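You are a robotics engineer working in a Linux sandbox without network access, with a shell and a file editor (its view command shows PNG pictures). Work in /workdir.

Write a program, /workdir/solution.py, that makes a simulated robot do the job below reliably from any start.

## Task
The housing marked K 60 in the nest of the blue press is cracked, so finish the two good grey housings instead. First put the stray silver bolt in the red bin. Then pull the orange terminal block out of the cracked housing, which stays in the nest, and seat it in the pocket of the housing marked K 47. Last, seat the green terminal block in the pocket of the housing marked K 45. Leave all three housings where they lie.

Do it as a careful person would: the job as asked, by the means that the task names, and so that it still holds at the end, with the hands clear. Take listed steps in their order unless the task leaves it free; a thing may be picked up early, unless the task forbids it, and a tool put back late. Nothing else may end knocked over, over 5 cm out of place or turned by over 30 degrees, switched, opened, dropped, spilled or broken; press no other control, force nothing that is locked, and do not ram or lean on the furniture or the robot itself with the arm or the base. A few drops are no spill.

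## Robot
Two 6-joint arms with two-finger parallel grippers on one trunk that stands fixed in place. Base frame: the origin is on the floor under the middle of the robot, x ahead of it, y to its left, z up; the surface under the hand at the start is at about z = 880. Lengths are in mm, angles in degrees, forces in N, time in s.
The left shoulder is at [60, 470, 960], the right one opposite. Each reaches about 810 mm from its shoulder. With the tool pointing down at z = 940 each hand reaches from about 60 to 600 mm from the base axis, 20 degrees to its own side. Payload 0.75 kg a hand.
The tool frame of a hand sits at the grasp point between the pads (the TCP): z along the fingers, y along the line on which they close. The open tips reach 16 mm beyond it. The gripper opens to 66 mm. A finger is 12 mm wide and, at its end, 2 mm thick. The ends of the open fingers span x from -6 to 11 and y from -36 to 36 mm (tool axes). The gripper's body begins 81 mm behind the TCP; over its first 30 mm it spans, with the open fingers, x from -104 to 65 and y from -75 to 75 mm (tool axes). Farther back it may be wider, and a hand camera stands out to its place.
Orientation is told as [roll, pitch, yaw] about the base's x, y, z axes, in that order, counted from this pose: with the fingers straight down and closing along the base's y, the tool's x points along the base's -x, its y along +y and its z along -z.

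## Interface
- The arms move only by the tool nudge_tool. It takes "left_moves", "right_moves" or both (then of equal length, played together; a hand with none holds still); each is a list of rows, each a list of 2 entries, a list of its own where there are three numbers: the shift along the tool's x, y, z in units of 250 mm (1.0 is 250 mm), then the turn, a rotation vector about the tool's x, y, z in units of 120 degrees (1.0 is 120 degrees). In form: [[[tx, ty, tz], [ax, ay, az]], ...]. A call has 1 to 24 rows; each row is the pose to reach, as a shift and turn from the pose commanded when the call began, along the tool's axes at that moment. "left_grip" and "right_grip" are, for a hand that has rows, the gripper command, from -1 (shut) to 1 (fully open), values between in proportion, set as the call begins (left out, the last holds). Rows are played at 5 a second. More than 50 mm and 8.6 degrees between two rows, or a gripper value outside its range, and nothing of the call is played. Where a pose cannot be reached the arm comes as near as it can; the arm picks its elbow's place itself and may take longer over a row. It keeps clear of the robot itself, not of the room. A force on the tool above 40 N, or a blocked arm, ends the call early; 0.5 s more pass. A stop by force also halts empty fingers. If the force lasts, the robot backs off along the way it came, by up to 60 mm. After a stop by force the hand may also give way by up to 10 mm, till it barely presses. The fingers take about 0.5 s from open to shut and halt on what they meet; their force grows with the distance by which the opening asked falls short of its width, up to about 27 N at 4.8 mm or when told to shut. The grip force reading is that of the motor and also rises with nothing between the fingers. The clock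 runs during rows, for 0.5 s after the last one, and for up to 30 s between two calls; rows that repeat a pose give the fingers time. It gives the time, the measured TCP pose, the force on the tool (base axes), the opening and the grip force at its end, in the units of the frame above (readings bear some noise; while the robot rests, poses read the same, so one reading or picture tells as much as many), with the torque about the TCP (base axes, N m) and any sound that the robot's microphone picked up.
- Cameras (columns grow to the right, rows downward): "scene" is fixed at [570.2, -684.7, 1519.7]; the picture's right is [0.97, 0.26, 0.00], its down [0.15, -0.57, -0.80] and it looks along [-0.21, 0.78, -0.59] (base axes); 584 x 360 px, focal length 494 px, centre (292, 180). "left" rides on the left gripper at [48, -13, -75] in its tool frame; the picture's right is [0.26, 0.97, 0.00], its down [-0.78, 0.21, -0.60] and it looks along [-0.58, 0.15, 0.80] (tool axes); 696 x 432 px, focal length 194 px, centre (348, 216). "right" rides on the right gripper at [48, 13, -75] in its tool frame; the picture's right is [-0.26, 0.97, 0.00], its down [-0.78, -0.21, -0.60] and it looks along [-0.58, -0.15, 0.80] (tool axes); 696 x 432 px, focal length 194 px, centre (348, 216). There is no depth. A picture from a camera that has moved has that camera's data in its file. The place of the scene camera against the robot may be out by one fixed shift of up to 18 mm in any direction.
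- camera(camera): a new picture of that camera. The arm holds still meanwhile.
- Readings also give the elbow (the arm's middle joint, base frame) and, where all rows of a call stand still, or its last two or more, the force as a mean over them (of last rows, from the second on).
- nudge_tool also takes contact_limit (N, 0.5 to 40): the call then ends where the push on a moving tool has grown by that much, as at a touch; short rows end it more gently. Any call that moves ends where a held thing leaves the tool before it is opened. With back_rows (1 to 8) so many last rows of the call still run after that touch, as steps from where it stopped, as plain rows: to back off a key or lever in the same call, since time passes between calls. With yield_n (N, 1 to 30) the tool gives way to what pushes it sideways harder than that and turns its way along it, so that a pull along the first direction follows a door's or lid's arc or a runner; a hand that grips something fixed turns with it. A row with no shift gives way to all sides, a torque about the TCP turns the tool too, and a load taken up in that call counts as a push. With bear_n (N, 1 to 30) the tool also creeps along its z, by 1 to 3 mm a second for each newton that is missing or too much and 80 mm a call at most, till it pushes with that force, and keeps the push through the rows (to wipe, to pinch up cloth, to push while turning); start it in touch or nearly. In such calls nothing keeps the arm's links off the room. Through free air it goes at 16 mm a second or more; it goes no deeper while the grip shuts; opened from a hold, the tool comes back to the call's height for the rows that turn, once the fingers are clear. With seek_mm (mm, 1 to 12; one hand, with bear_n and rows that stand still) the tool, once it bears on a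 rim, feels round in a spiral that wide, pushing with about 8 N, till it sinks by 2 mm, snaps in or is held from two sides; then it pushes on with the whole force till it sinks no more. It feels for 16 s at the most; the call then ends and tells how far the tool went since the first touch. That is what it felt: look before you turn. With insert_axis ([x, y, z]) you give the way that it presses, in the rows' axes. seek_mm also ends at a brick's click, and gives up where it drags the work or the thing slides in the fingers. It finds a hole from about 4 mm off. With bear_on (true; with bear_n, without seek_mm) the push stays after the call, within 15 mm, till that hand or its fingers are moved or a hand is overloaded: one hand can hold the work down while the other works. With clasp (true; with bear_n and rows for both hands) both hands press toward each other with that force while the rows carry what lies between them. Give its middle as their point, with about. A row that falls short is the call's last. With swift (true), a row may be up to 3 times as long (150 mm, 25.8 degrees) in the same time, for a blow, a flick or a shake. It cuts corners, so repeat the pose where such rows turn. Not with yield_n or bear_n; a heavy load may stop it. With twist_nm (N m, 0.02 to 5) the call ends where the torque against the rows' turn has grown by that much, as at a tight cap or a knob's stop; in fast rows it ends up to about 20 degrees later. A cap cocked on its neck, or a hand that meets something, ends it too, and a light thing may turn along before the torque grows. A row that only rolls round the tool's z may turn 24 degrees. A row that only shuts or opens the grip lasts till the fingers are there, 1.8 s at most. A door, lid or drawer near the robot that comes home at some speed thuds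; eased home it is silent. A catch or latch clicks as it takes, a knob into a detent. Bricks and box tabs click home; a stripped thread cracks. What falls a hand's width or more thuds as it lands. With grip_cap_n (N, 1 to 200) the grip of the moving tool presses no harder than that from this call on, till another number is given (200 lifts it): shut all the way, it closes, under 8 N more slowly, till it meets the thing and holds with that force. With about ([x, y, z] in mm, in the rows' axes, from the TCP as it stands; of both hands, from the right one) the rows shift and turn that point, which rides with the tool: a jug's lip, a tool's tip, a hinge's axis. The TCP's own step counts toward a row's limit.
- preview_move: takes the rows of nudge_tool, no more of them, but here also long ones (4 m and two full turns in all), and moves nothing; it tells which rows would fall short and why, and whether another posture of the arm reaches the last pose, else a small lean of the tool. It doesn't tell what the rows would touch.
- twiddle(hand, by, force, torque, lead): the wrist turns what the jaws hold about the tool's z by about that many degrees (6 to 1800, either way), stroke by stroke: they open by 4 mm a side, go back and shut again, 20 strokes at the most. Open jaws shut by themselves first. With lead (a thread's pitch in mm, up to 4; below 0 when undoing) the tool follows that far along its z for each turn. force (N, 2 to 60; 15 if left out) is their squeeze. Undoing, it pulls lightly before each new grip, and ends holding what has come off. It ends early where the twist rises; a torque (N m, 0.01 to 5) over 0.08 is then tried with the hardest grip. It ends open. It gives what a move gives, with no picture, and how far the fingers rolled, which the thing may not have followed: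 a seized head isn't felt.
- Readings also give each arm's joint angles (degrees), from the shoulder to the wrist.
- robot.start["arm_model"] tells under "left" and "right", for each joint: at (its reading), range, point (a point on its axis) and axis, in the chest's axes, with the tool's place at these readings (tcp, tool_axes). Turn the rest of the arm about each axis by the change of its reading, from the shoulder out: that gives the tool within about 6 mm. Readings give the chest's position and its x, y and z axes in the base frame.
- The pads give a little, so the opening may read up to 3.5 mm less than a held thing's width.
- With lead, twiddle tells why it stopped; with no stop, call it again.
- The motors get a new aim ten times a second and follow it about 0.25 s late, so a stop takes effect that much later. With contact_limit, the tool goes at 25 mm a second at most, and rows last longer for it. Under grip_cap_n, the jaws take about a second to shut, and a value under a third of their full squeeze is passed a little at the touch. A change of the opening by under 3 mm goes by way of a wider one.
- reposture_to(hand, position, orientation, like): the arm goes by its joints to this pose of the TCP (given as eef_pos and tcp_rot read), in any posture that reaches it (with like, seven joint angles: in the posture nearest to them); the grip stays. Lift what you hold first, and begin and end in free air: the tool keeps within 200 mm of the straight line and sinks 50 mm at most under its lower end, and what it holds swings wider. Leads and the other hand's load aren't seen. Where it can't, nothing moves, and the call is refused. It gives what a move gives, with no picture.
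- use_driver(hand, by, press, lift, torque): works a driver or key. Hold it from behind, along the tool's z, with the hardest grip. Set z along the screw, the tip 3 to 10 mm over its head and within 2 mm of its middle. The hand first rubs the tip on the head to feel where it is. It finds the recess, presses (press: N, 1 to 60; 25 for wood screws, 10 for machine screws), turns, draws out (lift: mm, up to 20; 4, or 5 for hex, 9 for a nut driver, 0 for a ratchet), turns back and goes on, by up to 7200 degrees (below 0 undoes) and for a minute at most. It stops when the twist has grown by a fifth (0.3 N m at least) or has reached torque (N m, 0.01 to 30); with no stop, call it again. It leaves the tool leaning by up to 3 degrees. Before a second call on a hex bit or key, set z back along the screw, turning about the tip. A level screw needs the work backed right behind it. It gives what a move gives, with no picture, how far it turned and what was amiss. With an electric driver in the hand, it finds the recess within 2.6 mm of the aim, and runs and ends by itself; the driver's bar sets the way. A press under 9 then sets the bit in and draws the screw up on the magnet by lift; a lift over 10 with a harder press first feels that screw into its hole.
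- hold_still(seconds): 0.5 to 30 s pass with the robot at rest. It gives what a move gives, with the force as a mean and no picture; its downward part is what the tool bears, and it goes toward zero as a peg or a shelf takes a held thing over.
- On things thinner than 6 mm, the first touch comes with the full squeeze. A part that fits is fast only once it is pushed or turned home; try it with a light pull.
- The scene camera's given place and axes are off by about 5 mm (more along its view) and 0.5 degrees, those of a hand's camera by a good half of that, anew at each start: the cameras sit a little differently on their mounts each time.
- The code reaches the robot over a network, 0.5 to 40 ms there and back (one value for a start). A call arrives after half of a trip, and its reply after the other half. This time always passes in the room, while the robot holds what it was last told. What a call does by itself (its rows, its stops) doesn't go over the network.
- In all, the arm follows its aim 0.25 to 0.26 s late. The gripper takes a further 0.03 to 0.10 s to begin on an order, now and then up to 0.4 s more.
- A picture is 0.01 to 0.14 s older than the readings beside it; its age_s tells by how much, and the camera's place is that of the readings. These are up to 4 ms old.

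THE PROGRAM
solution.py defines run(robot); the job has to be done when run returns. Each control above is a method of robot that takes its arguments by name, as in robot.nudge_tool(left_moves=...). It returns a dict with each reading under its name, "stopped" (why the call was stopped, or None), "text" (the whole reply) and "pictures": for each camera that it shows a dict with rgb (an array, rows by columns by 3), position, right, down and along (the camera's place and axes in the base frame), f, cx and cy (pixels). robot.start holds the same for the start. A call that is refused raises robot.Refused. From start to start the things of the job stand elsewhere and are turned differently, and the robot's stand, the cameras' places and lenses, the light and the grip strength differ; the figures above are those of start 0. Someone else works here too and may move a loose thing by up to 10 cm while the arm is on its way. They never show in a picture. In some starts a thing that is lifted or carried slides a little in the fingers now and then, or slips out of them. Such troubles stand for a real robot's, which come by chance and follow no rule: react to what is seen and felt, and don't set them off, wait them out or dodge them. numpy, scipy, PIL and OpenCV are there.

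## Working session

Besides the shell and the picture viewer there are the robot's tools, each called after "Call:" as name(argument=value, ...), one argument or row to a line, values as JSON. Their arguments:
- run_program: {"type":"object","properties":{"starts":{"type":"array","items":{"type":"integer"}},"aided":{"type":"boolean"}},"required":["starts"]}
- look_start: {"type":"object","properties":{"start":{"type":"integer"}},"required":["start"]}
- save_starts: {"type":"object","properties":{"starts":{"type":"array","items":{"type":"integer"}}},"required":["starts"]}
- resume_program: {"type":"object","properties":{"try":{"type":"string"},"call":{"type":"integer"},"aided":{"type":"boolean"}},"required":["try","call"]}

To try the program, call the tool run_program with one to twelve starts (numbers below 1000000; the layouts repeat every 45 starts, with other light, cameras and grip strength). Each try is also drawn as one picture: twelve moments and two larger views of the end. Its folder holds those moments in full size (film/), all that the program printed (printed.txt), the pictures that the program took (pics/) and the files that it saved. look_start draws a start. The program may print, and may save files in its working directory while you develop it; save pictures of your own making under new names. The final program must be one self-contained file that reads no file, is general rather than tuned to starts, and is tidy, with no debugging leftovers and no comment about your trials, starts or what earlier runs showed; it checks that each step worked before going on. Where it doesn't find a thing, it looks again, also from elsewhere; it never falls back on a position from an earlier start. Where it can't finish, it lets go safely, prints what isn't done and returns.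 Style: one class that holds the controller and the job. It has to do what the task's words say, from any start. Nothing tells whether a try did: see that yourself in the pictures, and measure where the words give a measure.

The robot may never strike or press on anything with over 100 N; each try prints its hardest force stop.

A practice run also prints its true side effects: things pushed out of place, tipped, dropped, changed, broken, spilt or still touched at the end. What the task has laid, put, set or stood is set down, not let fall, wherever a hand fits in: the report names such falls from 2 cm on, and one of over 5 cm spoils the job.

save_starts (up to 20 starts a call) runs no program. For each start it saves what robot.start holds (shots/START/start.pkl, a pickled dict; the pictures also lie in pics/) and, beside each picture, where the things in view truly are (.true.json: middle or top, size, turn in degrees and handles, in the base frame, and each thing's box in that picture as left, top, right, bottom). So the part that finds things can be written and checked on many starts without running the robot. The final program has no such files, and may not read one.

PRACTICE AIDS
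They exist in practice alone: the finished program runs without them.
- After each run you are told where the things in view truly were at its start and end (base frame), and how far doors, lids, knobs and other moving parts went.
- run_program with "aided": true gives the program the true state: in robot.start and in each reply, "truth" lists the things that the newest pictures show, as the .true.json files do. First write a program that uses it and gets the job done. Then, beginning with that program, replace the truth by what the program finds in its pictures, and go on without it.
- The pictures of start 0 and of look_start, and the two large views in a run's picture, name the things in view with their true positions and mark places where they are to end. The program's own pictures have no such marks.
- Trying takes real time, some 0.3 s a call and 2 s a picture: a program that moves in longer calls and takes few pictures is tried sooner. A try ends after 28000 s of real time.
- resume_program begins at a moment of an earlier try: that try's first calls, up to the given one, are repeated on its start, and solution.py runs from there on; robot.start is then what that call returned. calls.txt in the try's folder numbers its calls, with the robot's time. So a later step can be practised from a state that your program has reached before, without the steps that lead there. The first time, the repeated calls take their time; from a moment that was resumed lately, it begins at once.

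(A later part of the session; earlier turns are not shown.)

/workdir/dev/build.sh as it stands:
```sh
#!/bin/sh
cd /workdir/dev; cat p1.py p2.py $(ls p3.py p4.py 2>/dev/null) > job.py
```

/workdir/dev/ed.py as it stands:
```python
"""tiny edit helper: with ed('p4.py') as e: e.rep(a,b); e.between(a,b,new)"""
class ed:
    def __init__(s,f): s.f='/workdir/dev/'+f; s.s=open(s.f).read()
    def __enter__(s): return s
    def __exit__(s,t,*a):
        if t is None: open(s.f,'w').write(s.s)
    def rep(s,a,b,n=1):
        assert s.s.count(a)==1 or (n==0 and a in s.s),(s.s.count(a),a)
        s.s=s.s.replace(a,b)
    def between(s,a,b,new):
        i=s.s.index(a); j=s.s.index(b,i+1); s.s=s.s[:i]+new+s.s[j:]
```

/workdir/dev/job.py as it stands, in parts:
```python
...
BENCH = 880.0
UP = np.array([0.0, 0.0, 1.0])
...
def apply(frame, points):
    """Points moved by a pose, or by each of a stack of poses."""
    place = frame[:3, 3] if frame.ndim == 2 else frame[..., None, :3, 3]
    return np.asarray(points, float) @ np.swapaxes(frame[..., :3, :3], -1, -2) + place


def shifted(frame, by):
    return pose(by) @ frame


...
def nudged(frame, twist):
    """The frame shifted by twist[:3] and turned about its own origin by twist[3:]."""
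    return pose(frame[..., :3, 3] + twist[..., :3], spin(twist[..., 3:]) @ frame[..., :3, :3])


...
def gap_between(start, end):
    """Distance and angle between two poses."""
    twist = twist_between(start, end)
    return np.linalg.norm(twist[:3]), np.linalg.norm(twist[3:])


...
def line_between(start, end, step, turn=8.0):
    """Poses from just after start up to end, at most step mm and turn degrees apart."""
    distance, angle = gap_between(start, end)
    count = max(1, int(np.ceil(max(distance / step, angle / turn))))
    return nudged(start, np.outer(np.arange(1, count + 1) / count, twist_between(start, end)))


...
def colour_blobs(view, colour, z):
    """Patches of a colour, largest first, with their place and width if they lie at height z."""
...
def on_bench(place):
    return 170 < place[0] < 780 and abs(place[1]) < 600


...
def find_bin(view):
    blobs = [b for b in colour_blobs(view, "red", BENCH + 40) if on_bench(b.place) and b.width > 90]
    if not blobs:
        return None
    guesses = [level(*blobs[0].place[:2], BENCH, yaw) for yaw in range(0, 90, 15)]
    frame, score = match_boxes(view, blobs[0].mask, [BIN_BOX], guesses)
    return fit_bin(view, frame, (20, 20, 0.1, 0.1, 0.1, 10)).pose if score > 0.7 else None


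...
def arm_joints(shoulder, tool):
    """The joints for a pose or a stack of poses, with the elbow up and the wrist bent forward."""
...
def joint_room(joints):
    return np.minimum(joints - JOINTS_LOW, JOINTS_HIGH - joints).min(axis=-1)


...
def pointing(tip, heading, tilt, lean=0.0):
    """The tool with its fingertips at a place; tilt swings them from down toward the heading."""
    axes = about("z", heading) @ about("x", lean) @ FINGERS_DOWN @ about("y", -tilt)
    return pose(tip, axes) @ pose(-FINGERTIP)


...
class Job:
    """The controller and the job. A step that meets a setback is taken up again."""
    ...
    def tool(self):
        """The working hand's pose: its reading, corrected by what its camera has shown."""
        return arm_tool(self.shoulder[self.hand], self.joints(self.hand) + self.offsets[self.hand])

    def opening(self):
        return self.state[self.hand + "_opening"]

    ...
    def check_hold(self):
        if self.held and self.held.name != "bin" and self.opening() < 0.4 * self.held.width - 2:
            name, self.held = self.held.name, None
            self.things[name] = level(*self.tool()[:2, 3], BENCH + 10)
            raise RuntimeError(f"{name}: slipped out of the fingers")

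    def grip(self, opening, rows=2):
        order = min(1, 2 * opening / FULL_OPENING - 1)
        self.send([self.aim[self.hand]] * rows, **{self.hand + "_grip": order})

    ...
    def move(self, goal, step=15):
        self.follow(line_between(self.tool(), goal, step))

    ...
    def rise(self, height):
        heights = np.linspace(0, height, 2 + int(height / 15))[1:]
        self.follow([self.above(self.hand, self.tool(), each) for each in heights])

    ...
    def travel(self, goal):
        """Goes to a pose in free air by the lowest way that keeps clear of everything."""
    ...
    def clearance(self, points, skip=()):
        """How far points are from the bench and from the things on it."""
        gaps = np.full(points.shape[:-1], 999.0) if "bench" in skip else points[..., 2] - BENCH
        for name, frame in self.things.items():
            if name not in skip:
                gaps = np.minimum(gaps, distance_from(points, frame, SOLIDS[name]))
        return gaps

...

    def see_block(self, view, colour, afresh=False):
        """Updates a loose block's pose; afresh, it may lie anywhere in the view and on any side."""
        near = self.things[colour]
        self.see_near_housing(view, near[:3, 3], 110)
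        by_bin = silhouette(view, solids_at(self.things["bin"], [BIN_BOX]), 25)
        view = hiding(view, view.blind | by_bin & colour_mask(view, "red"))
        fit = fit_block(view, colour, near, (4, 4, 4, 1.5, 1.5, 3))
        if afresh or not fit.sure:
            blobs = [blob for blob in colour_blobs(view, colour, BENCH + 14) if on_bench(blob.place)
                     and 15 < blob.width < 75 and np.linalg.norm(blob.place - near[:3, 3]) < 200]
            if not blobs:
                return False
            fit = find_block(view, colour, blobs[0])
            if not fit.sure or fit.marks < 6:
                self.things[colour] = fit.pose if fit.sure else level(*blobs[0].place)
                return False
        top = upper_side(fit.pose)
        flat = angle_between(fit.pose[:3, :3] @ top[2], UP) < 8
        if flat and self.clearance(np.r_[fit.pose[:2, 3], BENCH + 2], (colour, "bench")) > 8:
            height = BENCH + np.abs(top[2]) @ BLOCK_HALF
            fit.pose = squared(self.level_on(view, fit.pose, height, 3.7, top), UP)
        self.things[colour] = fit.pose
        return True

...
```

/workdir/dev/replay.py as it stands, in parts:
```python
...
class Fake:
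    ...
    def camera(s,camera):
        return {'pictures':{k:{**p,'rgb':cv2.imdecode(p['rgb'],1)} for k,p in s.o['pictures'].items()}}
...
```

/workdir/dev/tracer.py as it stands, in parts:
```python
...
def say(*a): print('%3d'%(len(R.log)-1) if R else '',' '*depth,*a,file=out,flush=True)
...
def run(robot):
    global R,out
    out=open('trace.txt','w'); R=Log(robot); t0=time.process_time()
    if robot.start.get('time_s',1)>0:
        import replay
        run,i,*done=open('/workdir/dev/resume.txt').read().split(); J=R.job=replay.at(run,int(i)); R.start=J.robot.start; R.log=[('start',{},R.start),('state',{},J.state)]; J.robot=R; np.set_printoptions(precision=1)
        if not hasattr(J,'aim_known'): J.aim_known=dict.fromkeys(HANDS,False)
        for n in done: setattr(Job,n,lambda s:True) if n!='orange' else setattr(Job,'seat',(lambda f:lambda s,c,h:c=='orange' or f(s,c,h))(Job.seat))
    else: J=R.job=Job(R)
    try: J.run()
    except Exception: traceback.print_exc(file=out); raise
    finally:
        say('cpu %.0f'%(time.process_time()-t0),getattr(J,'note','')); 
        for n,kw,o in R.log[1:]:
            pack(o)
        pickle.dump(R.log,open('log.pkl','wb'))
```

Call:
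run_program(
  starts=[103,104,106,107,109,110,111,112,115,116,117,118],
  aided=true,
)

```text
start 103: the program ran to its end; ended at 234 s after 166 calls; force stops 0; side effects: none; picture: runs/028_start103/film.png
truly, at the start (base frame, mm): bolt middle [424.0, -260.0, 899.0], turned -118.0 degrees; red reject bin middle [351.0, -98.0, 920.0], turned -89.0 degrees; terminal block middle [658.0, -128.0, 931.0], turned -90.0 degrees; K 47 pocket top [418.0, -309.0, 888.0], turned -90.0 degrees; terminal block middle [480.0, 17.0, 893.0], turned 77.0 degrees; K 45 pocket top [308.0, 100.0, 888.0], turned -39.0 degrees; switch housing middle [430.0, -331.0, 892.0], turned -90.0 degrees; switch housing middle [333.0, 95.0, 892.0], turned -39.0 degrees; press lever middle [679.0, -132.0, 1196.0], turned to -0.0 degrees (shut 0.0, open 70.0); press ram middle [684.0, -177.0, 1074.0], slid to -0.0 (shut -1.0, open 52.0)
truly, at the end (base frame, mm): bolt middle [349.0, -111.0, 892.0], turned -117.0 degrees; red reject bin middle [356.0, -99.0, 920.0], turned -89.0 degrees; terminal block middle [419.0, -311.0, 901.0], turned -90.0 degrees; K 47 pocket top [419.0, -312.0, 888.0], turned -90.0 degrees; terminal block middle [311.0, 99.0, 901.0], turned -40.0 degrees; K 45 pocket top [312.0, 98.0, 888.0], turned -40.0 degrees; switch housing middle [431.0, -334.0, 892.0], turned -90.0 degrees; test fixture clamp middle [638.0, -613.0, 1064.0], turned to 0.0 degrees (shut 90.0, open 0.0); test fixture tilting table middle [693.0, -587.0, 1010.0], turned to 0.0 degrees (shut 0.0, open 65.0); switch housing middle [336.0, 93.0, 892.0], turned -40.0 degrees
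truly, parts that move: press lever turns from 0 (shut) to 70 (open) degrees: -0 at the start, -0 to -0 on the way, -0 at the end; press ram slides from -1 (shut) to 52 (open) mm: -0 at the start, -0 to -0 on the way, -0 at the end; test fixture clamp turns from 90 (shut) to 0 (open) degrees: 0 at the start, 0 to 0 on the way, 0 at the end; test fixture tilting table turns from 0 (shut) to 65 (open) degrees: 0 at the start, 0 to 0 on the way, 0 at the end; marking die slides from 0 (shut) to 11 (open) mm: -0 at the start, -0 to -0 on the way, -0 at the end
The job is done.

start 104: the program ran to its end; ended at 236 s after 180 calls; force stops 0; side effects: none; picture: runs/028_start104/film.png
truly, at the start (base frame, mm): bolt middle [424.0, -160.0, 899.0], turned -118.0 degrees; red reject bin middle [421.0, -18.0, 920.0], turned 1.0 degrees; terminal block middle [658.0, -28.0, 931.0], turned -90.0 degrees; K 47 pocket top [418.0, -209.0, 888.0], turned -90.0 degrees; terminal block middle [553.0, 76.0, 893.0], turned 118.0 degrees; K 45 pocket top [440.0, 277.0, 888.0], turned -8.0 degrees; switch housing middle [430.0, -231.0, 892.0], turned -90.0 degrees; switch housing middle [463.0, 286.0, 892.0], turned -8.0 degrees; press ram middle [684.0, -77.0, 1074.0], slid to -0.0 (shut -1.0, open 52.0); press lever middle [679.0, -32.0, 1196.0], turned to -0.0 degrees (shut 0.0, open 70.0); marking die middle [684.0, -77.0, 987.0], slid to -0.0 (shut 0.0, open 11.0); cracked housing middle [670.0, -50.0, 922.0], turned -90.0 degrees
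truly, at the end (base frame, mm): bolt middle [365.0, 36.0, 892.0], turned -85.0 degrees; red reject bin middle [363.0, 42.0, 920.0], turned 0.0 degrees; terminal block middle [418.0, -210.0, 901.0], turned -90.0 degrees; K 47 pocket top [418.0, -210.0, 888.0], turned -90.0 degrees; terminal block middle [439.0, 277.0, 901.0], turned -8.0 degrees; K 45 pocket top [440.0, 277.0, 888.0], turned -8.0 degrees; switch housing middle [463.0, 286.0, 892.0], turned -8.0 degrees; test fixture clamp middle [638.0, -513.0, 1064.0], turned to 0.0 degrees (shut 90.0, open 0.0); switch housing middle [430.0, -232.0, 892.0], turned -90.0 degrees; test fixture tilting table middle [693.0, -487.0, 1010.0], turned to 0.0 degrees (shut 0.0, open 65.0)
truly, parts that move: press ram slides from -1 (shut) to 52 (open) mm: -0 at the start, -0 to -0 on the way, -0 at the end; press lever turns from 0 (shut) to 70 (open) degrees: -0 at the start, -0 to -0 on the way, -0 at the end; marking die slides from 0 (shut) to 11 (open) mm: -0 at the start, -0 to -0 on the way, -0 at the end; test fixture tilting table turns from 0 (shut) to 65 (open) degrees: 0 at the start, 0 to 0 on the way, 0 at the end; test fixture clamp turns from 90 (shut) to 0 (open) degrees: 0 at the start, 0 to 0 on the way, 0 at the end
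Setback: green: slipped out of the fingers
The job is done.

start 106: the program ran to its end; ended at 236 s after 168 calls; force stops 0; side effects: none; picture: runs/028_start106/film.png
truly, at the start (base frame, mm): bolt middle [424.0, -210.0, 899.0], turned -118.0 degrees; red reject bin middle [425.0, -70.0, 920.0], turned -89.0 degrees; terminal block middle [658.0, -78.0, 931.0], turned -90.0 degrees; K 47 pocket top [418.0, -259.0, 888.0], turned -90.0 degrees; terminal block middle [626.0, 109.0, 893.0], turned 87.0 degrees; K 45 pocket top [347.0, 156.0, 888.0], turned -151.0 degrees; switch housing middle [334.0, 135.0, 892.0], turned -151.0 degrees; switch housing middle [430.0, -281.0, 892.0], turned -90.0 degrees; press ram middle [684.0, -127.0, 1074.0], slid to -0.0 (shut -1.0, open 52.0); press lever middle [679.0, -82.0, 1196.0], turned to -0.0 degrees (shut 0.0, open 70.0); cracked housing middle [670.0, -100.0, 922.0], turned -90.0 degrees
truly, at the end (base frame, mm): bolt middle [420.0, -82.0, 892.0], turned -117.0 degrees; red reject bin middle [425.0, -70.0, 920.0], turned -89.0 degrees; terminal block middle [419.0, -258.0, 901.0], turned -90.0 degrees; K 47 pocket top [419.0, -259.0, 888.0], turned -90.0 degrees; terminal block middle [348.0, 155.0, 901.0], turned -151.0 degrees; K 45 pocket top [348.0, 156.0, 888.0], turned -151.0 degrees; switch housing middle [431.0, -281.0, 892.0], turned -90.0 degrees; test fixture clamp middle [638.0, -563.0, 1064.0], turned to 0.0 degrees (shut 90.0, open 0.0); test fixture tilting table middle [693.0, -537.0, 1010.0], turned to 0.0 degrees (shut 0.0, open 65.0); switch housing middle [334.0, 135.0, 892.0], turned -151.0 degrees
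truly, parts that move: press ram slides from -1 (shut) to 52 (open) mm: -0 at the start, -0 to -0 on the way, -0 at the end; press lever turns from 0 (shut) to 70 (open) degrees: -0 at the start, -0 to -0 on the way, -0 at the end; test fixture clamp turns from 90 (shut) to 0 (open) degrees: 0 at the start, 0 to 0 on the way, 0 at the end; test fixture tilting table turns from 0 (shut) to 65 (open) degrees: 0 at the start, 0 to 0 on the way, 0 at the end; marking die slides from 0 (shut) to 11 (open) mm: -0 at the start, -0 to -0 on the way, -0 at the end; test fixture clamp pad slides from 0 (shut) to 3 (open) mm: -0 at the start, -0 to -0 on the way, -0 at the end
The job is done.

start 107: the program ran to its end; ended at 225 s after 169 calls; force stops 0; side effects: none; picture: runs/028_start107/film.png
truly, at the start (base frame, mm): bolt middle [424.0, -160.0, 899.0], turned -118.0 degrees; red reject bin middle [387.0, -17.0, 920.0], turned -89.0 degrees; terminal block middle [658.0, -28.0, 931.0], turned -90.0 degrees; K 47 pocket top [418.0, -209.0, 888.0], turned -90.0 degrees; terminal block middle [527.0, 257.0, 893.0], turned 5.0 degrees; K 45 pocket top [343.0, 198.0, 888.0], turned -105.0 degrees; switch housing middle [349.0, 174.0, 892.0], turned -105.0 degrees; switch housing middle [430.0, -231.0, 892.0], turned -90.0 degrees; press lever middle [679.0, -32.0, 1196.0], turned to -0.0 degrees (shut 0.0, open 70.0); press ram middle [684.0, -77.0, 1074.0], slid to -0.0 (shut -1.0, open 52.0)
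truly, at the end (base frame, mm): bolt middle [386.0, -22.0, 892.0], turned -114.0 degrees; red reject bin middle [387.0, -17.0, 920.0], turned -89.0 degrees; terminal block middle [421.0, -203.0, 901.0], turned -91.0 degrees; K 47 pocket top [421.0, -204.0, 888.0], turned -91.0 degrees; terminal block middle [344.0, 198.0, 901.0], turned -106.0 degrees; K 45 pocket top [343.0, 198.0, 888.0], turned -105.0 degrees; test fixture clamp middle [638.0, -513.0, 1064.0], turned to 0.0 degrees (shut 90.0, open 0.0); switch housing middle [433.0, -226.0, 892.0], turned -91.0 degrees; switch housing middle [349.0, 174.0, 892.0], turned -105.0 degrees; test fixture tilting table middle [693.0, -487.0, 1010.0], turned to 0.0 degrees (shut 0.0, open 65.0)
truly, parts that move: press lever turns from 0 (shut) to 70 (open) degrees: -0 at the start, -0 to -0 on the way, -0 at the end; press ram slides from -1 (shut) to 52 (open) mm: -0 at the start, -0 to -0 on the way, -0 at the end; test fixture clamp turns from 90 (shut) to 0 (open) degrees: 0 at the start, 0 to 0 on the way, 0 at the end; test fixture tilting table turns from 0 (shut) to 65 (open) degrees: 0 at the start, 0 to 0 on the way, 0 at the end; marking die slides from 0 (shut) to 11 (open) mm: -0 at the start, -0 to -0 on the way, -0 at the end
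The job is done.

start 109: the program ran to its end; ended at 215 s after 145 calls; force stops 0; side effects: none; picture: runs/028_start109/film.png
truly, at the start (base frame, mm): bolt middle [424.0, -160.0, 899.0], turned -118.0 degrees; red reject bin middle [306.0, -22.0, 920.0], turned 90.0 degrees; terminal block middle [658.0, -28.0, 931.0], turned -90.0 degrees; K 47 pocket top [418.0, -209.0, 888.0], turned -90.0 degrees; terminal block middle [656.0, 175.0, 893.0], turned 84.0 degrees; K 45 pocket top [346.0, 259.0, 888.0], turned 21.0 degrees; switch housing middle [430.0, -231.0, 892.0], turned -90.0 degrees; switch housing middle [362.0, 278.0, 892.0], turned 21.0 degrees; press lever middle [679.0, -32.0, 1196.0], turned to -0.0 degrees (shut 0.0, open 70.0); press ram middle [684.0, -77.0, 1074.0], slid to -0.0 (shut -1.0, open 52.0); marking die middle [684.0, -77.0, 987.0], slid to -0.0 (shut 0.0, open 11.0)
truly, at the end (base frame, mm): bolt middle [311.0, -30.0, 890.0], turned -123.0 degrees; red reject bin middle [305.0, -21.0, 920.0], turned 90.0 degrees; terminal block middle [420.0, -209.0, 901.0], turned -90.0 degrees; K 47 pocket top [419.0, -209.0, 888.0], turned -90.0 degrees; terminal block middle [347.0, 257.0, 901.0], turned 20.0 degrees; K 45 pocket top [347.0, 258.0, 888.0], turned 21.0 degrees; switch housing middle [363.0, 277.0, 892.0], turned 21.0 degrees; test fixture clamp middle [638.0, -513.0, 1064.0], turned to 0.0 degrees (shut 90.0, open 0.0); switch housing middle [431.0, -231.0, 892.0], turned -90.0 degrees; test fixture tilting table middle [693.0, -487.0, 1010.0], turned to 0.0 degrees (shut 0.0, open 65.0)
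truly, parts that move: press lever turns from 0 (shut) to 70 (open) degrees: -0 at the start, -0 to -0 on the way, -0 at the end; press ram slides from -1 (shut) to 52 (open) mm: -0 at the start, -0 to -0 on the way, -0 at the end; marking die slides from 0 (shut) to 11 (open) mm: -0 at the start, -0 to -0 on the way, -0 at the end; test fixture clamp turns from 90 (shut) to 0 (open) degrees: 0 at the start, 0 to 0 on the way, 0 at the end; test fixture tilting table turns from 0 (shut) to 65 (open) degrees: 0 at the start, 0 to 0 on the way, 0 at the end; test fixture clamp spindle slides from 0 (shut) to 8 (open) mm: 0 at the start, 0 to 0 on the way, 0 at the end
The job is done.

start 110: the program ran to its end; ended at 231 s after 164 calls; force stops 0; side effects: none; picture: runs/028_start110/film.png
truly, at the start (base frame, mm): bolt middle [424.0, -160.0, 899.0], turned -118.0 degrees; red reject bin middle [407.0, -11.0, 920.0], turned -7.0 degrees; terminal block middle [658.0, -28.0, 931.0], turned -90.0 degrees; K 47 pocket top [418.0, -209.0, 888.0], turned -90.0 degrees; terminal block middle [568.0, 196.0, 893.0], turned 100.0 degrees; K 45 pocket top [380.0, 207.0, 888.0], turned -68.0 degrees; switch housing middle [399.0, 191.0, 892.0], turned -68.0 degrees; switch housing middle [430.0, -231.0, 892.0], turned -90.0 degrees; press ram middle [684.0, -77.0, 1074.0], slid to -0.0 (shut -1.0, open 52.0); press lever middle [679.0, -32.0, 1196.0], turned to -0.0 degrees (shut 0.0, open 70.0)
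truly, at the end (base frame, mm): bolt middle [406.0, -15.0, 892.0], turned -124.0 degrees; red reject bin middle [407.0, -11.0, 920.0], turned -7.0 degrees; terminal block middle [418.0, -207.0, 901.0], turned -89.0 degrees; K 47 pocket top [418.0, -208.0, 888.0], turned -90.0 degrees; terminal block middle [380.0, 207.0, 901.0], turned -69.0 degrees; K 45 pocket top [380.0, 207.0, 888.0], turned -68.0 degrees; test fixture clamp middle [638.0, -513.0, 1064.0], turned to 0.0 degrees (shut 90.0, open 0.0); test fixture clamp spindle middle [638.0, -498.0, 1044.0], slid to 0.0 (shut 0.0, open 8.0); switch housing middle [430.0, -230.0, 892.0], turned -90.0 degrees; switch housing middle [399.0, 191.0, 892.0], turned -68.0 degrees; test fixture tilting table middle [693.0, -487.0, 1010.0], turned to 0.0 degrees (shut 0.0, open 65.0)
truly, parts that move: press ram slides from -1 (shut) to 52 (open) mm: -0 at the start, -0 to -0 on the way, -0 at the end; press lever turns from 0 (shut) to 70 (open) degrees: -0 at the start, -0 to -0 on the way, -0 at the end; test fixture clamp turns from 90 (shut) to 0 (open) degrees: 0 at the start, 0 to 0 on the way, 0 at the end; test fixture tilting table turns from 0 (shut) to 65 (open) degrees: 0 at the start, 0 to 0 on the way, 0 at the end; marking die slides from 0 (shut) to 11 (open) mm: -0 at the start, -0 to -0 on the way, -0 at the end; test fixture clamp spindle slides from 0 (shut) to 8 (open) mm: 0 at the start, 0 to 0 on the way, 0 at the end; air valve turns from 0 (shut) to 90 (open) degrees: 90 at the start, 90 to 90 on the way, 90 at the end
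Setback: orange: not where it was
The job is done.

start 111: the program ran to its end; ended at 253 s after 190 calls; force stops 0; side effects: none; picture: runs/028_start111/film.png
truly, at the start (base frame, mm): bolt middle [421.0, -171.0, 904.0], turned -102.0 degrees; red reject bin middle [431.0, -47.0, 920.0], turned 171.0 degrees; terminal block middle [658.0, -28.0, 931.0], turned -90.0 degrees; K 47 pocket top [418.0, -209.0, 888.0], turned -90.0 degrees; terminal block middle [533.0, 127.0, 893.0], turned 17.0 degrees; K 45 pocket top [512.0, 254.0, 888.0], turned 41.0 degrees; switch housing middle [430.0, -231.0, 892.0], turned -90.0 degrees; switch housing middle [521.0, 277.0, 892.0], turned 41.0 degrees; press lever middle [679.0, -32.0, 1196.0], turned to -0.0 degrees (shut 0.0, open 70.0); press ram middle [684.0, -77.0, 1074.0], slid to -0.0 (shut -1.0, open 52.0)
truly, at the end (base frame, mm): bolt middle [435.0, -34.0, 893.0], turned -104.0 degrees; red reject bin middle [429.0, -46.0, 920.0], turned 171.0 degrees; terminal block middle [419.0, -210.0, 901.0], turned -90.0 degrees; K 47 pocket top [419.0, -209.0, 888.0], turned -90.0 degrees; terminal block middle [515.0, 254.0, 901.0], turned 41.0 degrees; K 45 pocket top [515.0, 255.0, 888.0], turned 41.0 degrees; test fixture clamp middle [638.0, -513.0, 1064.0], turned to 0.0 degrees (shut 90.0, open 0.0); switch housing middle [431.0, -231.0, 892.0], turned -90.0 degrees; switch housing middle [524.0, 279.0, 892.0], turned 41.0 degrees; test fixture tilting table middle [693.0, -487.0, 1010.0], turned to 0.0 degrees (shut 0.0, open 65.0)
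truly, parts that move: press lever turns from 0 (shut) to 70 (open) degrees: -0 at the start, -0 to -0 on the way, -0 at the end; press ram slides from -1 (shut) to 52 (open) mm: -0 at the start, -0 to -0 on the way, -0 at the end; test fixture tilting table turns from 0 (shut) to 65 (open) degrees: 0 at the start, 0 to 0 on the way, 0 at the end; marking die slides from 0 (shut) to 11 (open) mm: -0 at the start, -0 to -0 on the way, -0 at the end; test fixture clamp spindle slides from 0 (shut) to 8 (open) mm: 0 at the start, 0 to 0 on the way, 0 at the end; air valve turns from 0 (shut) to 90 (open) degrees: 90 at the start, 90 to 90 on the way, 90 at the end; test fixture clamp turns from 90 (shut) to 0 (open) degrees: 0 at the start, 0 to 0 on the way, 0 at the end
Setback: green: not where it was
The job is done.

start 112: the program ran to its end; ended at 205 s after 145 calls; force stops 0; side effects: none; picture: runs/028_start112/film.png
truly, at the start (base frame, mm): bolt middle [424.0, -210.0, 899.0], turned -118.0 degrees; red reject bin middle [412.0, -43.0, 920.0], turned -163.0 degrees; terminal block middle [658.0, -78.0, 931.0], turned -90.0 degrees; K 47 pocket top [418.0, -259.0, 888.0], turned -90.0 degrees; terminal block middle [563.0, 149.0, 893.0], turned -98.0 degrees; K 45 pocket top [420.0, 161.0, 888.0], turned 101.0 degrees; switch housing middle [404.0, 180.0, 892.0], turned 101.0 degrees; switch housing middle [430.0, -281.0, 892.0], turned -90.0 degrees; press lever middle [679.0, -82.0, 1196.0], turned to -0.0 degrees (shut 0.0, open 70.0); press ram middle [684.0, -127.0, 1074.0], slid to -0.0 (shut -1.0, open 52.0); cracked housing middle [670.0, -100.0, 922.0], turned -90.0 degrees
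truly, at the end (base frame, mm): bolt middle [413.0, -45.0, 892.0], turned -101.0 degrees; red reject bin middle [412.0, -43.0, 920.0], turned -163.0 degrees; terminal block middle [420.0, -258.0, 901.0], turned -90.0 degrees; K 47 pocket top [419.0, -259.0, 888.0], turned -90.0 degrees; terminal block middle [421.0, 159.0, 901.0], turned 101.0 degrees; K 45 pocket top [421.0, 160.0, 888.0], turned 101.0 degrees; switch housing middle [431.0, -281.0, 892.0], turned -90.0 degrees; test fixture clamp middle [638.0, -563.0, 1064.0], turned to 0.0 degrees (shut 90.0, open 0.0); switch housing middle [405.0, 179.0, 892.0], turned 101.0 degrees; test fixture tilting table middle [693.0, -537.0, 1010.0], turned to 0.0 degrees (shut 0.0, open 65.0)
truly, parts that move: press lever turns from 0 (shut) to 70 (open) degrees: -0 at the start, -0 to -0 on the way, -0 at the end; press ram slides from -1 (shut) to 52 (open) mm: -0 at the start, -0 to -0 on the way, -0 at the end; test fixture clamp turns from 90 (shut) to 0 (open) degrees: 0 at the start, 0 to 0 on the way, 0 at the end; test fixture tilting table turns from 0 (shut) to 65 (open) degrees: 0 at the start, 0 to 0 on the way, 0 at the end; marking die slides from 0 (shut) to 11 (open) mm: -0 at the start, -0 to -0 on the way, -0 at the end
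The job is done.

start 115: the program ran to its end; ended at 257 s after 176 calls; force stops 0; side effects: none; picture: runs/028_start115/film.png
truly, at the start (base frame, mm): bolt middle [424.0, -160.0, 899.0], turned -118.0 degrees; red reject bin middle [317.0, -1.0, 920.0], turned -178.0 degrees; terminal block middle [658.0, -28.0, 931.0], turned -90.0 degrees; K 47 pocket top [418.0, -209.0, 888.0], turned -90.0 degrees; terminal block middle [535.0, 96.0, 893.0], turned 98.0 degrees; K 45 pocket top [306.0, 190.0, 888.0], turned -94.0 degrees; switch housing middle [317.0, 167.0, 892.0], turned -94.0 degrees; switch housing middle [430.0, -231.0, 892.0], turned -90.0 degrees; press ram middle [684.0, -77.0, 1074.0], slid to -0.0 (shut -1.0, open 52.0); press lever middle [679.0, -32.0, 1196.0], turned to -0.0 degrees (shut 0.0, open 70.0); marking die middle [684.0, -77.0, 987.0], slid to -0.0 (shut 0.0, open 11.0); cracked housing middle [670.0, -50.0, 922.0], turned -90.0 degrees
truly, at the end (base frame, mm): bolt middle [308.0, 5.0, 890.0], turned 148.0 degrees; red reject bin middle [317.0, -1.0, 920.0], turned -178.0 degrees; terminal block middle [417.0, -210.0, 901.0], turned -89.0 degrees; K 47 pocket top [416.0, -211.0, 888.0], turned -89.0 degrees; terminal block middle [307.0, 188.0, 901.0], turned -94.0 degrees; K 45 pocket top [306.0, 187.0, 888.0], turned -94.0 degrees; test fixture clamp middle [638.0, -513.0, 1064.0], turned to 0.0 degrees (shut 90.0, open 0.0); switch housing middle [429.0, -232.0, 892.0], turned -89.0 degrees; switch housing middle [317.0, 164.0, 892.0], turned -94.0 degrees; test fixture tilting table middle [693.0, -487.0, 1010.0], turned to 0.0 degrees (shut 0.0, open 65.0)
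truly, parts that move: press ram slides from -1 (shut) to 52 (open) mm: -0 at the start, -0 to -0 on the way, -0 at the end; press lever turns from 0 (shut) to 70 (open) degrees: -0 at the start, -0 to -0 on the way, -0 at the end; marking die slides from 0 (shut) to 11 (open) mm: -0 at the start, -0 to -0 on the way, -0 at the end; test fixture clamp turns from 90 (shut) to 0 (open) degrees: 0 at the start, 0 to 0 on the way, 0 at the end; test fixture tilting table turns from 0 (shut) to 65 (open) degrees: 0 at the start, 0 to 0 on the way, 0 at the end
Setback: bolt: slipped out of the fingers
The job is done.

start 116: the program ran to its end; ended at 233 s after 173 calls; force stops 0; side effects: none; picture: runs/028_start116/film.png
truly, at the start (base frame, mm): bolt middle [425.0, -264.0, 901.0], turned -105.0 degrees; red reject bin middle [408.0, -141.0, 920.0], turned -82.0 degrees; terminal block middle [658.0, -128.0, 931.0], turned -90.0 degrees; K 47 pocket top [418.0, -309.0, 888.0], turned -90.0 degrees; terminal block middle [463.0, 164.0, 893.0], turned -179.0 degrees; K 45 pocket top [302.0, 110.0, 888.0], turned -45.0 degrees; switch housing middle [430.0, -331.0, 892.0], turned -90.0 degrees; press ram middle [684.0, -177.0, 1074.0], slid to -0.0 (shut -1.0, open 52.0); press lever middle [679.0, -132.0, 1196.0], turned to -0.0 degrees (shut 0.0, open 70.0); switch housing middle [326.0, 103.0, 892.0], turned -45.0 degrees
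truly, at the end (base frame, mm): bolt middle [406.0, -146.0, 892.0], turned -108.0 degrees; red reject bin middle [402.0, -135.0, 920.0], turned -78.0 degrees; terminal block middle [417.0, -310.0, 901.0], turned -91.0 degrees; K 47 pocket top [417.0, -309.0, 888.0], turned -90.0 degrees; terminal block middle [304.0, 113.0, 901.0], turned -44.0 degrees; K 45 pocket top [303.0, 113.0, 888.0], turned -45.0 degrees; switch housing middle [429.0, -331.0, 892.0], turned -90.0 degrees; test fixture clamp middle [638.0, -613.0, 1064.0], turned to 0.0 degrees (shut 90.0, open 0.0); test fixture tilting table middle [693.0, -587.0, 1010.0], turned to 0.0 degrees (shut 0.0, open 65.0); switch housing middle [327.0, 106.0, 892.0], turned -45.0 degrees
truly, parts that move: press ram slides from -1 (shut) to 52 (open) mm: -0 at the start, -0 to -0 on the way, -0 at the end; press lever turns from 0 (shut) to 70 (open) degrees: -0 at the start, -0 to -0 on the way, -0 at the end; test fixture tilting table turns from 0 (shut) to 65 (open) degrees: 0 at the start, 0 to 0 on the way, 0 at the end; test fixture clamp turns from 90 (shut) to 0 (open) degrees: 0 at the start, 0 to 0 on the way, 0 at the end; marking die slides from 0 (shut) to 11 (open) mm: -0 at the start, -0 to -0 on the way, -0 at the end
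The job is done.

start 117: the program ran to its end; ended at 272 s after 197 calls; force stops 0; side effects: none; picture: runs/028_start117/film.png
truly, at the start (base frame, mm): bolt middle [424.0, -160.0, 899.0], turned -118.0 degrees; red reject bin middle [430.0, 15.0, 920.0], turned -131.0 degrees; terminal block middle [658.0, -28.0, 931.0], turned -90.0 degrees; K 47 pocket top [418.0, -209.0, 888.0], turned -90.0 degrees; terminal block middle [617.0, 187.0, 893.0], turned -40.0 degrees; K 45 pocket top [438.0, 242.0, 888.0], turned 150.0 degrees; switch housing middle [413.0, 243.0, 892.0], turned 150.0 degrees; switch housing middle [430.0, -231.0, 892.0], turned -90.0 degrees; press lever middle [679.0, -32.0, 1196.0], turned to -0.0 degrees (shut 0.0, open 70.0); press ram middle [684.0, -77.0, 1074.0], slid to -0.0 (shut -1.0, open 52.0)
truly, at the end (base frame, mm): bolt middle [451.0, 8.0, 890.0], turned -161.0 degrees; red reject bin middle [430.0, 15.0, 920.0], turned -131.0 degrees; terminal block middle [419.0, -208.0, 901.0], turned -90.0 degrees; K 47 pocket top [419.0, -209.0, 888.0], turned -90.0 degrees; terminal block middle [438.0, 241.0, 901.0], turned 150.0 degrees; K 45 pocket top [438.0, 242.0, 888.0], turned 150.0 degrees; test fixture clamp middle [638.0, -513.0, 1064.0], turned to 0.0 degrees (shut 90.0, open 0.0); test fixture clamp spindle middle [638.0, -498.0, 1044.0], slid to 0.0 (shut 0.0, open 8.0); switch housing middle [413.0, 243.0, 892.0], turned 150.0 degrees; switch housing middle [431.0, -231.0, 892.0], turned -90.0 degrees; test fixture tilting table middle [693.0, -487.0, 1010.0], turned to 0.0 degrees (shut 0.0, open 65.0)
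truly, parts that move: press lever turns from 0 (shut) to 70 (open) degrees: -0 at the start, -0 to -0 on the way, -0 at the end; press ram slides from -1 (shut) to 52 (open) mm: -0 at the start, -0 to -0 on the way, -0 at the end; test fixture clamp turns from 90 (shut) to 0 (open) degrees: 0 at the start, 0 to 0 on the way, 0 at the end; test fixture tilting table turns from 0 (shut) to 65 (open) degrees: 0 at the start, 0 to 0 on the way, 0 at the end; marking die slides from 0 (shut) to 11 (open) mm: -0 at the start, -0 to -0 on the way, -0 at the end; test fixture clamp spindle slides from 0 (shut) to 8 (open) mm: 0 at the start, 0 to 0 on the way, 0 at the end
The job is done.

start 118: the program ran to its end; ended at 229 s after 153 calls; force stops 0; side effects: none; picture: runs/028_start118/film.png
truly, at the start (base frame, mm): bolt middle [424.0, -210.0, 899.0], turned -118.0 degrees; red reject bin middle [323.0, -80.0, 920.0], turned -92.0 degrees; terminal block middle [658.0, -78.0, 931.0], turned -90.0 degrees; K 47 pocket top [418.0, -259.0, 888.0], turned -90.0 degrees; terminal block middle [602.0, 263.0, 893.0], turned -27.0 degrees; K 45 pocket top [542.0, 118.0, 888.0], turned -39.0 degrees; switch housing middle [430.0, -281.0, 892.0], turned -90.0 degrees; switch housing middle [567.0, 114.0, 892.0], turned -39.0 degrees; press lever middle [679.0, -82.0, 1196.0], turned to -0.0 degrees (shut 0.0, open 70.0); press ram middle [684.0, -127.0, 1074.0], slid to -0.0 (shut -1.0, open 52.0)
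truly, at the end (base frame, mm): bolt middle [391.0, -27.0, 892.0], turned -147.0 degrees; red reject bin middle [393.0, -23.0, 920.0], turned -91.0 degrees; terminal block middle [419.0, -258.0, 901.0], turned -91.0 degrees; K 47 pocket top [418.0, -259.0, 888.0], turned -90.0 degrees; terminal block middle [543.0, 119.0, 901.0], turned -39.0 degrees; K 45 pocket top [543.0, 118.0, 888.0], turned -39.0 degrees; switch housing middle [430.0, -281.0, 892.0], turned -90.0 degrees; test fixture clamp middle [638.0, -563.0, 1064.0], turned to 0.0 degrees (shut 90.0, open 0.0); test fixture tilting table middle [693.0, -537.0, 1010.0], turned to 0.0 degrees (shut 0.0, open 65.0)
truly, parts that move: press lever turns from 0 (shut) to 70 (open) degrees: -0 at the start, -0 to -0 on the way, -0 at the end; press ram slides from -1 (shut) to 52 (open) mm: -0 at the start, -0 to -0 on the way, -0 at the end; test fixture tilting table turns from 0 (shut) to 65 (open) degrees: 0 at the start, 0 to 0 on the way, 0 at the end; marking die slides from 0 (shut) to 11 (open) mm: -0 at the start, -0 to -0 on the way, -0 at the end; test fixture clamp turns from 90 (shut) to 0 (open) degrees: 0 at the start, 0 to 0 on the way, 0 at the end; test fixture clamp spindle slides from 0 (shut) to 8 (open) mm: 0 at the start, 0 to 0 on the way, 0 at the end; test fixture clamp pad slides from 0 (shut) to 3 (open) mm: -0 at the start, -0 to -0 on the way, -0 at the end
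Setback: bin: not where it was
The job is done.
```

```bash
cd /workdir; dev/sm 028_start104 | grep -n "bin\|pick" | head -8; echo; dev/sm 028_start118 | grep "bin\|pick" | head; echo; for r in 028_start110 025_start66 028_start111; do grep -B7 "XX" runs/$r/trace.txt | sed 's/  */ /g' | cut -c1-140; echo; done
```

```text
4: 17 > pick bolt (bolt) t=40
5: 19 TRUE red reject bin [369 36 920 0 0]
6: 22 TRUE red reject bin [363 42 920 0 0]
9: 47 > pick orange (orange,K 60) t=81
12: 71 > pick orange (orange) t=118
15:110 > pick green (green) t=165
20:132 > pick green (green) t=187

 18 > pick bolt (bolt) t=42
 18 > slide_bin [11.6 43.5 0. ] t=42
 18 > pick bin () t=42
 20 TRUE red reject bin [393 -23 920 -91 0]
 20 XX pick bin: not where it was
 28 > pick bolt (bolt) t=66
 58 > pick orange (orange,K 60) t=114
 82 > pick orange (orange) t=150
119 > pick green (green) t=192

 71 ranked_grasps ('orange', 'bin') {hand=right pose=<3 -0 21.7 y-0 t160> opening=40.60 cost=-0.53}
 73 move <514 -378 962.7 y-164 t160> 15 err [ 0.2 -0.4 -0.8] q [11 22 87 3 52 -8]
 74 see_block True <522 -375 891.9 y-164 t0> [0.70 80 16]
 75 move <520 -376 938.6 y-164 t160> 15 err [-0.6 0.5 -2.4] q [11 24 88 3 48 -8]
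 76 TRUE terminal block [ 497 -321 893 -169 0]
 76 find_block -> {pose=<496 -322 891.7 y-168 t1> share=0.66 count=71 marks=11.96 cover=0.91 score=1.78 sure=True}
 76 see_block True <496 -322 892.0 y-168 t0> [0.66 71 11]
 76 XX pick orange: not where it was

 91 see_block True <498 -374 892.6 y-161 t0> [0.69 79 18]
 91 ranked_grasps ('orange',) {hand=right pose=<1 -0 21.4 y-0 t165> opening=40.60 cost=-0.60}
 91 ranked_grasps ('orange', 'bin') {hand=right pose=<1 -0 21.4 y-0 t165> opening=40.60 cost=-0.60}
 93 move <492 -376 964.0 y-161 t165> 15 err [0.1 0.5 0.1] q [ 11 20 88 2 55 -10]
 94 TRUE terminal block [ 464 -339 893 -161 0]
 94 find_block -> {pose=<458 -337 892.0 y-161 t1> share=0.79 count=85 marks=20.61 cover=0.89 score=2.02 sure=True}
 94 see_block True <458 -337 892.2 y-161 t0> [0.73 46 0]
 94 XX pick orange: not where it was

145 see_block True <539 131 892.2 y21 t0> [0.79 83 16]
145 ranked_grasps ('green',) {hand=left pose=<0 1 21.4 y90 t165> opening=51.00 cost=-0.60}
145 ranked_grasps ('green', 'bin') {hand=left pose=<0 1 21.4 y90 t165> opening=51.00 cost=-0.60}
147 move <537 137 963.6 y111 t165> 15 err [ 2.4 0.7 -0. ] q [-32 52 37 -11 80 37]
148 TRUE terminal block [474 119 893 18 0]
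148 find_block -> {pose=<481 120 894.8 y21 t1> share=0.76 count=81 marks=18.96 cover=0.93 score=2.00 sure=True}
148 see_block True <481 121 894.2 y21 t0> [0.72 77 19]
148 XX pick green: not where it was
```

```bash
cd /workdir; for f in runs/02[0-8]_start*/trace.txt; do if grep -q "slipped" $f; then echo "== $f"; awk '/slipped/{print last; print lastmv; print; n=2; next} n>0 && /TRUE/{print; n=0} /> (pick|set_down|insert)/{last=$0} /(move|travel) </{lastmv=$0}' $f | sed 's/  */ /g' | cut -c1-70; fi; done; ls -d runs/02[0-8]_start* | wc -l
```

```text
== runs/021_start0/trace.txt
114 > pick bin () t=172
146 move <417 -162 900.9 y21 t156> 5 err [-0.3 -0.6 -1.1] q [ 50 45 63
149 XX bin_bolt bolt: slipped out of the fingers
155 TRUE bolt [ 339 -158 886 -34 119]
== runs/021_start6/trace.txt
120 > insert K 47 t=186
116 move <496 -351 914.7 y-163 t165> 5 err [-1.1 0.2 0.6] q [16 25 91 
122 XX travel orange: slipped out of the fingers
126 TRUE terminal block [ 483 -333 898 117 90]
== runs/022_start0/trace.txt
 18 > pick bin () t=43
 59 move <421 -159 900.3 y-156 t156> 5 err [-0.6 -0.3 -0.5] q [ 49 46 
 63 XX bin_bolt bolt: slipped out of the fingers
 67 TRUE bolt [ 410 -161 888 -145 60]
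== runs/022_start2/trace.txt
 18 > pick bolt (bolt) t=38
 32 move <432 -149 904.4 y-116 t179> 5 err [0.2 0.2 0.3] q [ 41 42 64 
 35 XX bin_bolt bolt: slipped out of the fingers
 40 TRUE bolt [ 513 -152 886 87 120]
== runs/024_start24/trace.txt
 63 > pick orange (orange,K 60) t=102
 75 move <647 -69 949.9 y-176 t120> 5 err [-0.1 0. 1.4] q [ 43 63 37 -
 79 XX move orange: slipped out of the fingers
112 TRUE terminal block [ 517 -409 893 -164 0]
== runs/025_start53/trace.txt
 18 > pick bolt (bolt) t=41
 30 move <435 -199 903.0 y-122 t168> 5 err [ 0. -0.4 0.3] q [ 31 39 71
 34 XX bin_bolt bolt: slipped out of the fingers
 37 TRUE bolt [ 493 -167 889 46 0]
== runs/025_start57/trace.txt
 82 > set_down [ 60. -470. 959.9] t=121
 80 move <644 -28 965.4 y-176 t110> 4 err [ 0.7 1.3 -1. ] q [ 47 70 26
 84 XX travel orange: slipped out of the fingers
 87 TRUE terminal block [579 -7 893 -54 0]
== runs/027_start100/trace.txt
 58 > set_down [ 59.9 -470. 960.1] t=97
 56 move <659 -37 963.7 y-175 t105> 4 err [ 0.2 0.3 -5.8] q [ 46 71 28
 60 XX travel orange: slipped out of the fingers
 63 TRUE terminal block [ 586 -235 893 -121 90]
== runs/027_start108/trace.txt
 18 > pick bolt (bolt) t=40
 28 move <435 -145 902.8 y-119 t179> 5 err [ 0.5 -0.3 -0.9] q [ 41 42 
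 33 XX travel bolt: slipped out of the fingers
 36 TRUE bolt [518 -55 888 50 60]
== runs/028_start104/trace.txt
126 > insert K 45 t=178
122 move <547 70 915.0 y128 t160> 5 err [ 0.7 -0.2 1.2] q [-38 60 32 -
128 XX travel green: slipped out of the fingers
132 TRUE terminal block [553 94 893 109 0]
== runs/028_start115/trace.txt
 17 > pick bolt (bolt) t=42
 27 move <413 -146 907.3 y-118 t180> 5 err [-0.4 -0.7 0.7] q [ 43 39 6
 30 XX bin_bolt bolt: slipped out of the fingers
 35 TRUE bolt [ 428 -212 902 140 122]
68
```

```bash
cd /workdir/dev; cat > faults.py <<'E'
"""Dev-only: lets go of a thing at a chosen point, to test the recovery. Spec in faults.txt: START NAME KIND ARG.. [skip=a,b]"""
import os,re,numpy as np,job
from job import *
def install(say):
    start=int(re.search(r'start(\d+)',os.getcwd()).group(1))
    for line in open('/workdir/dev/faults.txt'):
        w=line.split()
        if w and int(w[0])==start: break
    else: return
    name,kind=w[1:3]; args=[float(x) for x in w[3:] if '=' not in x]; skip=[s for x in w if '=' in x for s in x[5:].split(',')]
    seat=Job.seat; Job.seat=lambda s,c,h: c in skip or seat(s,c,h)
    if 'orange' in skip: Job.pull_orange=lambda s:True
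    if 'bolt' in skip: Job.bin_bolt=lambda s:True
    follow=Job.follow; S=SimpleNamespace(done=False,origin=None)
    def let_go(J):
        say('FAULT',name,(J.tool()@J.held.pose)[:3,3]); held,J.held=J.held,None
        J.grip(J.opening()+12,3); J.grip(0,4)
        if J.opening()>5: J.grip(J.opening()+12,3); J.rise(30); J.grip(0,4)
        J.held=held; J.check_hold()
    def hooked(J,path,free=True):
        if S.done or not J.held or J.held.name!=name: return follow(J,path,free)
        if S.origin is None: S.origin=J.tool()
        if kind=='dist':
            fine=[]
            for p in path: fine+=list(line_between(fine[-1] if fine else J.tool(),p,4))
            for i,p in enumerate(fine):
                if gap_between(p,S.origin)[0]>=args[0]:
                    S.done=True; follow(J,fine[:i+1][::-3][::-1],free); let_go(J)
        elif gap_between(J.tool(),S.origin)[0]>25:
            S.done=True; tool=J.tool(); at=(tool@J.held.pose)[:3,3]
            if kind=='by': J.move(nudged(tool,np.array(args)))
            else:
                to=apply(J.things[kind.replace('_',' ')],args)
                goal=shifted(tool,to-at)
                if joint_room(arm_joints(J.shoulder[J.hand],goal))<0 or goal[2,2]>-0.7:
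                    d=to-J.shoulder[J.hand]; goal=pointing(to,np.degrees(np.arctan2(d[1],d[0])),25)
                J.travel(goal)
            let_go(J)
        return follow(J,path,free)
    Job.follow=hooked
E
cat > e4.py <<'E'
from ed import ed
with ed('tracer.py') as e:
    e.rep("    if robot.start.get('time_s',1)>0:","    import faults; faults.install(say)\n    if robot.start.get('time_s',1)>0:")
with ed('p4.py') as e:
    e.between('''            blobs = [blob for blob in colour_blobs(view, colour, BENCH + 14) if on_bench''','''            if not blobs:''','''            blobs = [blob for blob in self.resting_blobs(view, colour) if on_bench(blob.place)
                     and 15 < blob.width < 75 and np.linalg.norm(blob.place - near[:3, 3]) < 200]
''')
    e.rep('''    def see_block(self''','''    def resting_blobs(self, view, colour):
        """Patches of a block's colour, each placed on the first surface that its ray comes to."""
        eye, shares = view.camera[:3, 3], np.linspace(0.2, 1, 41)
        blobs = colour_blobs(view, colour, BENCH + 14)
        for blob in blobs:
            ray = eye + np.outer(shares, blob.place - eye)
            borne = (self.clearance(ray - 15 * UP, (colour, "bin")) < 0) & (ray[:, 2] < BENCH + 75)
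            blob.place, blob.width = ray[borne.argmax()], blob.width * shares[borne.argmax()]
        return blobs

    def see_block(self''')
E
PYTHONPATH=. python3 e4.py; sh build.sh; cat > faults.txt <<'E'
138 orange dist 33 skip=green
145 orange dist 42 skip=green
154 orange dist 52 skip=green
160 orange dist 64 skip=green
144 orange by 5 -15 5 0 0 20 skip=green
140 orange bin 0 20 125 skip=green
142 green bin 30 0 125 skip=bolt,orange
157 bolt bin 10 -20 130 skip=green,orange
E
```

```text
(no output)
```

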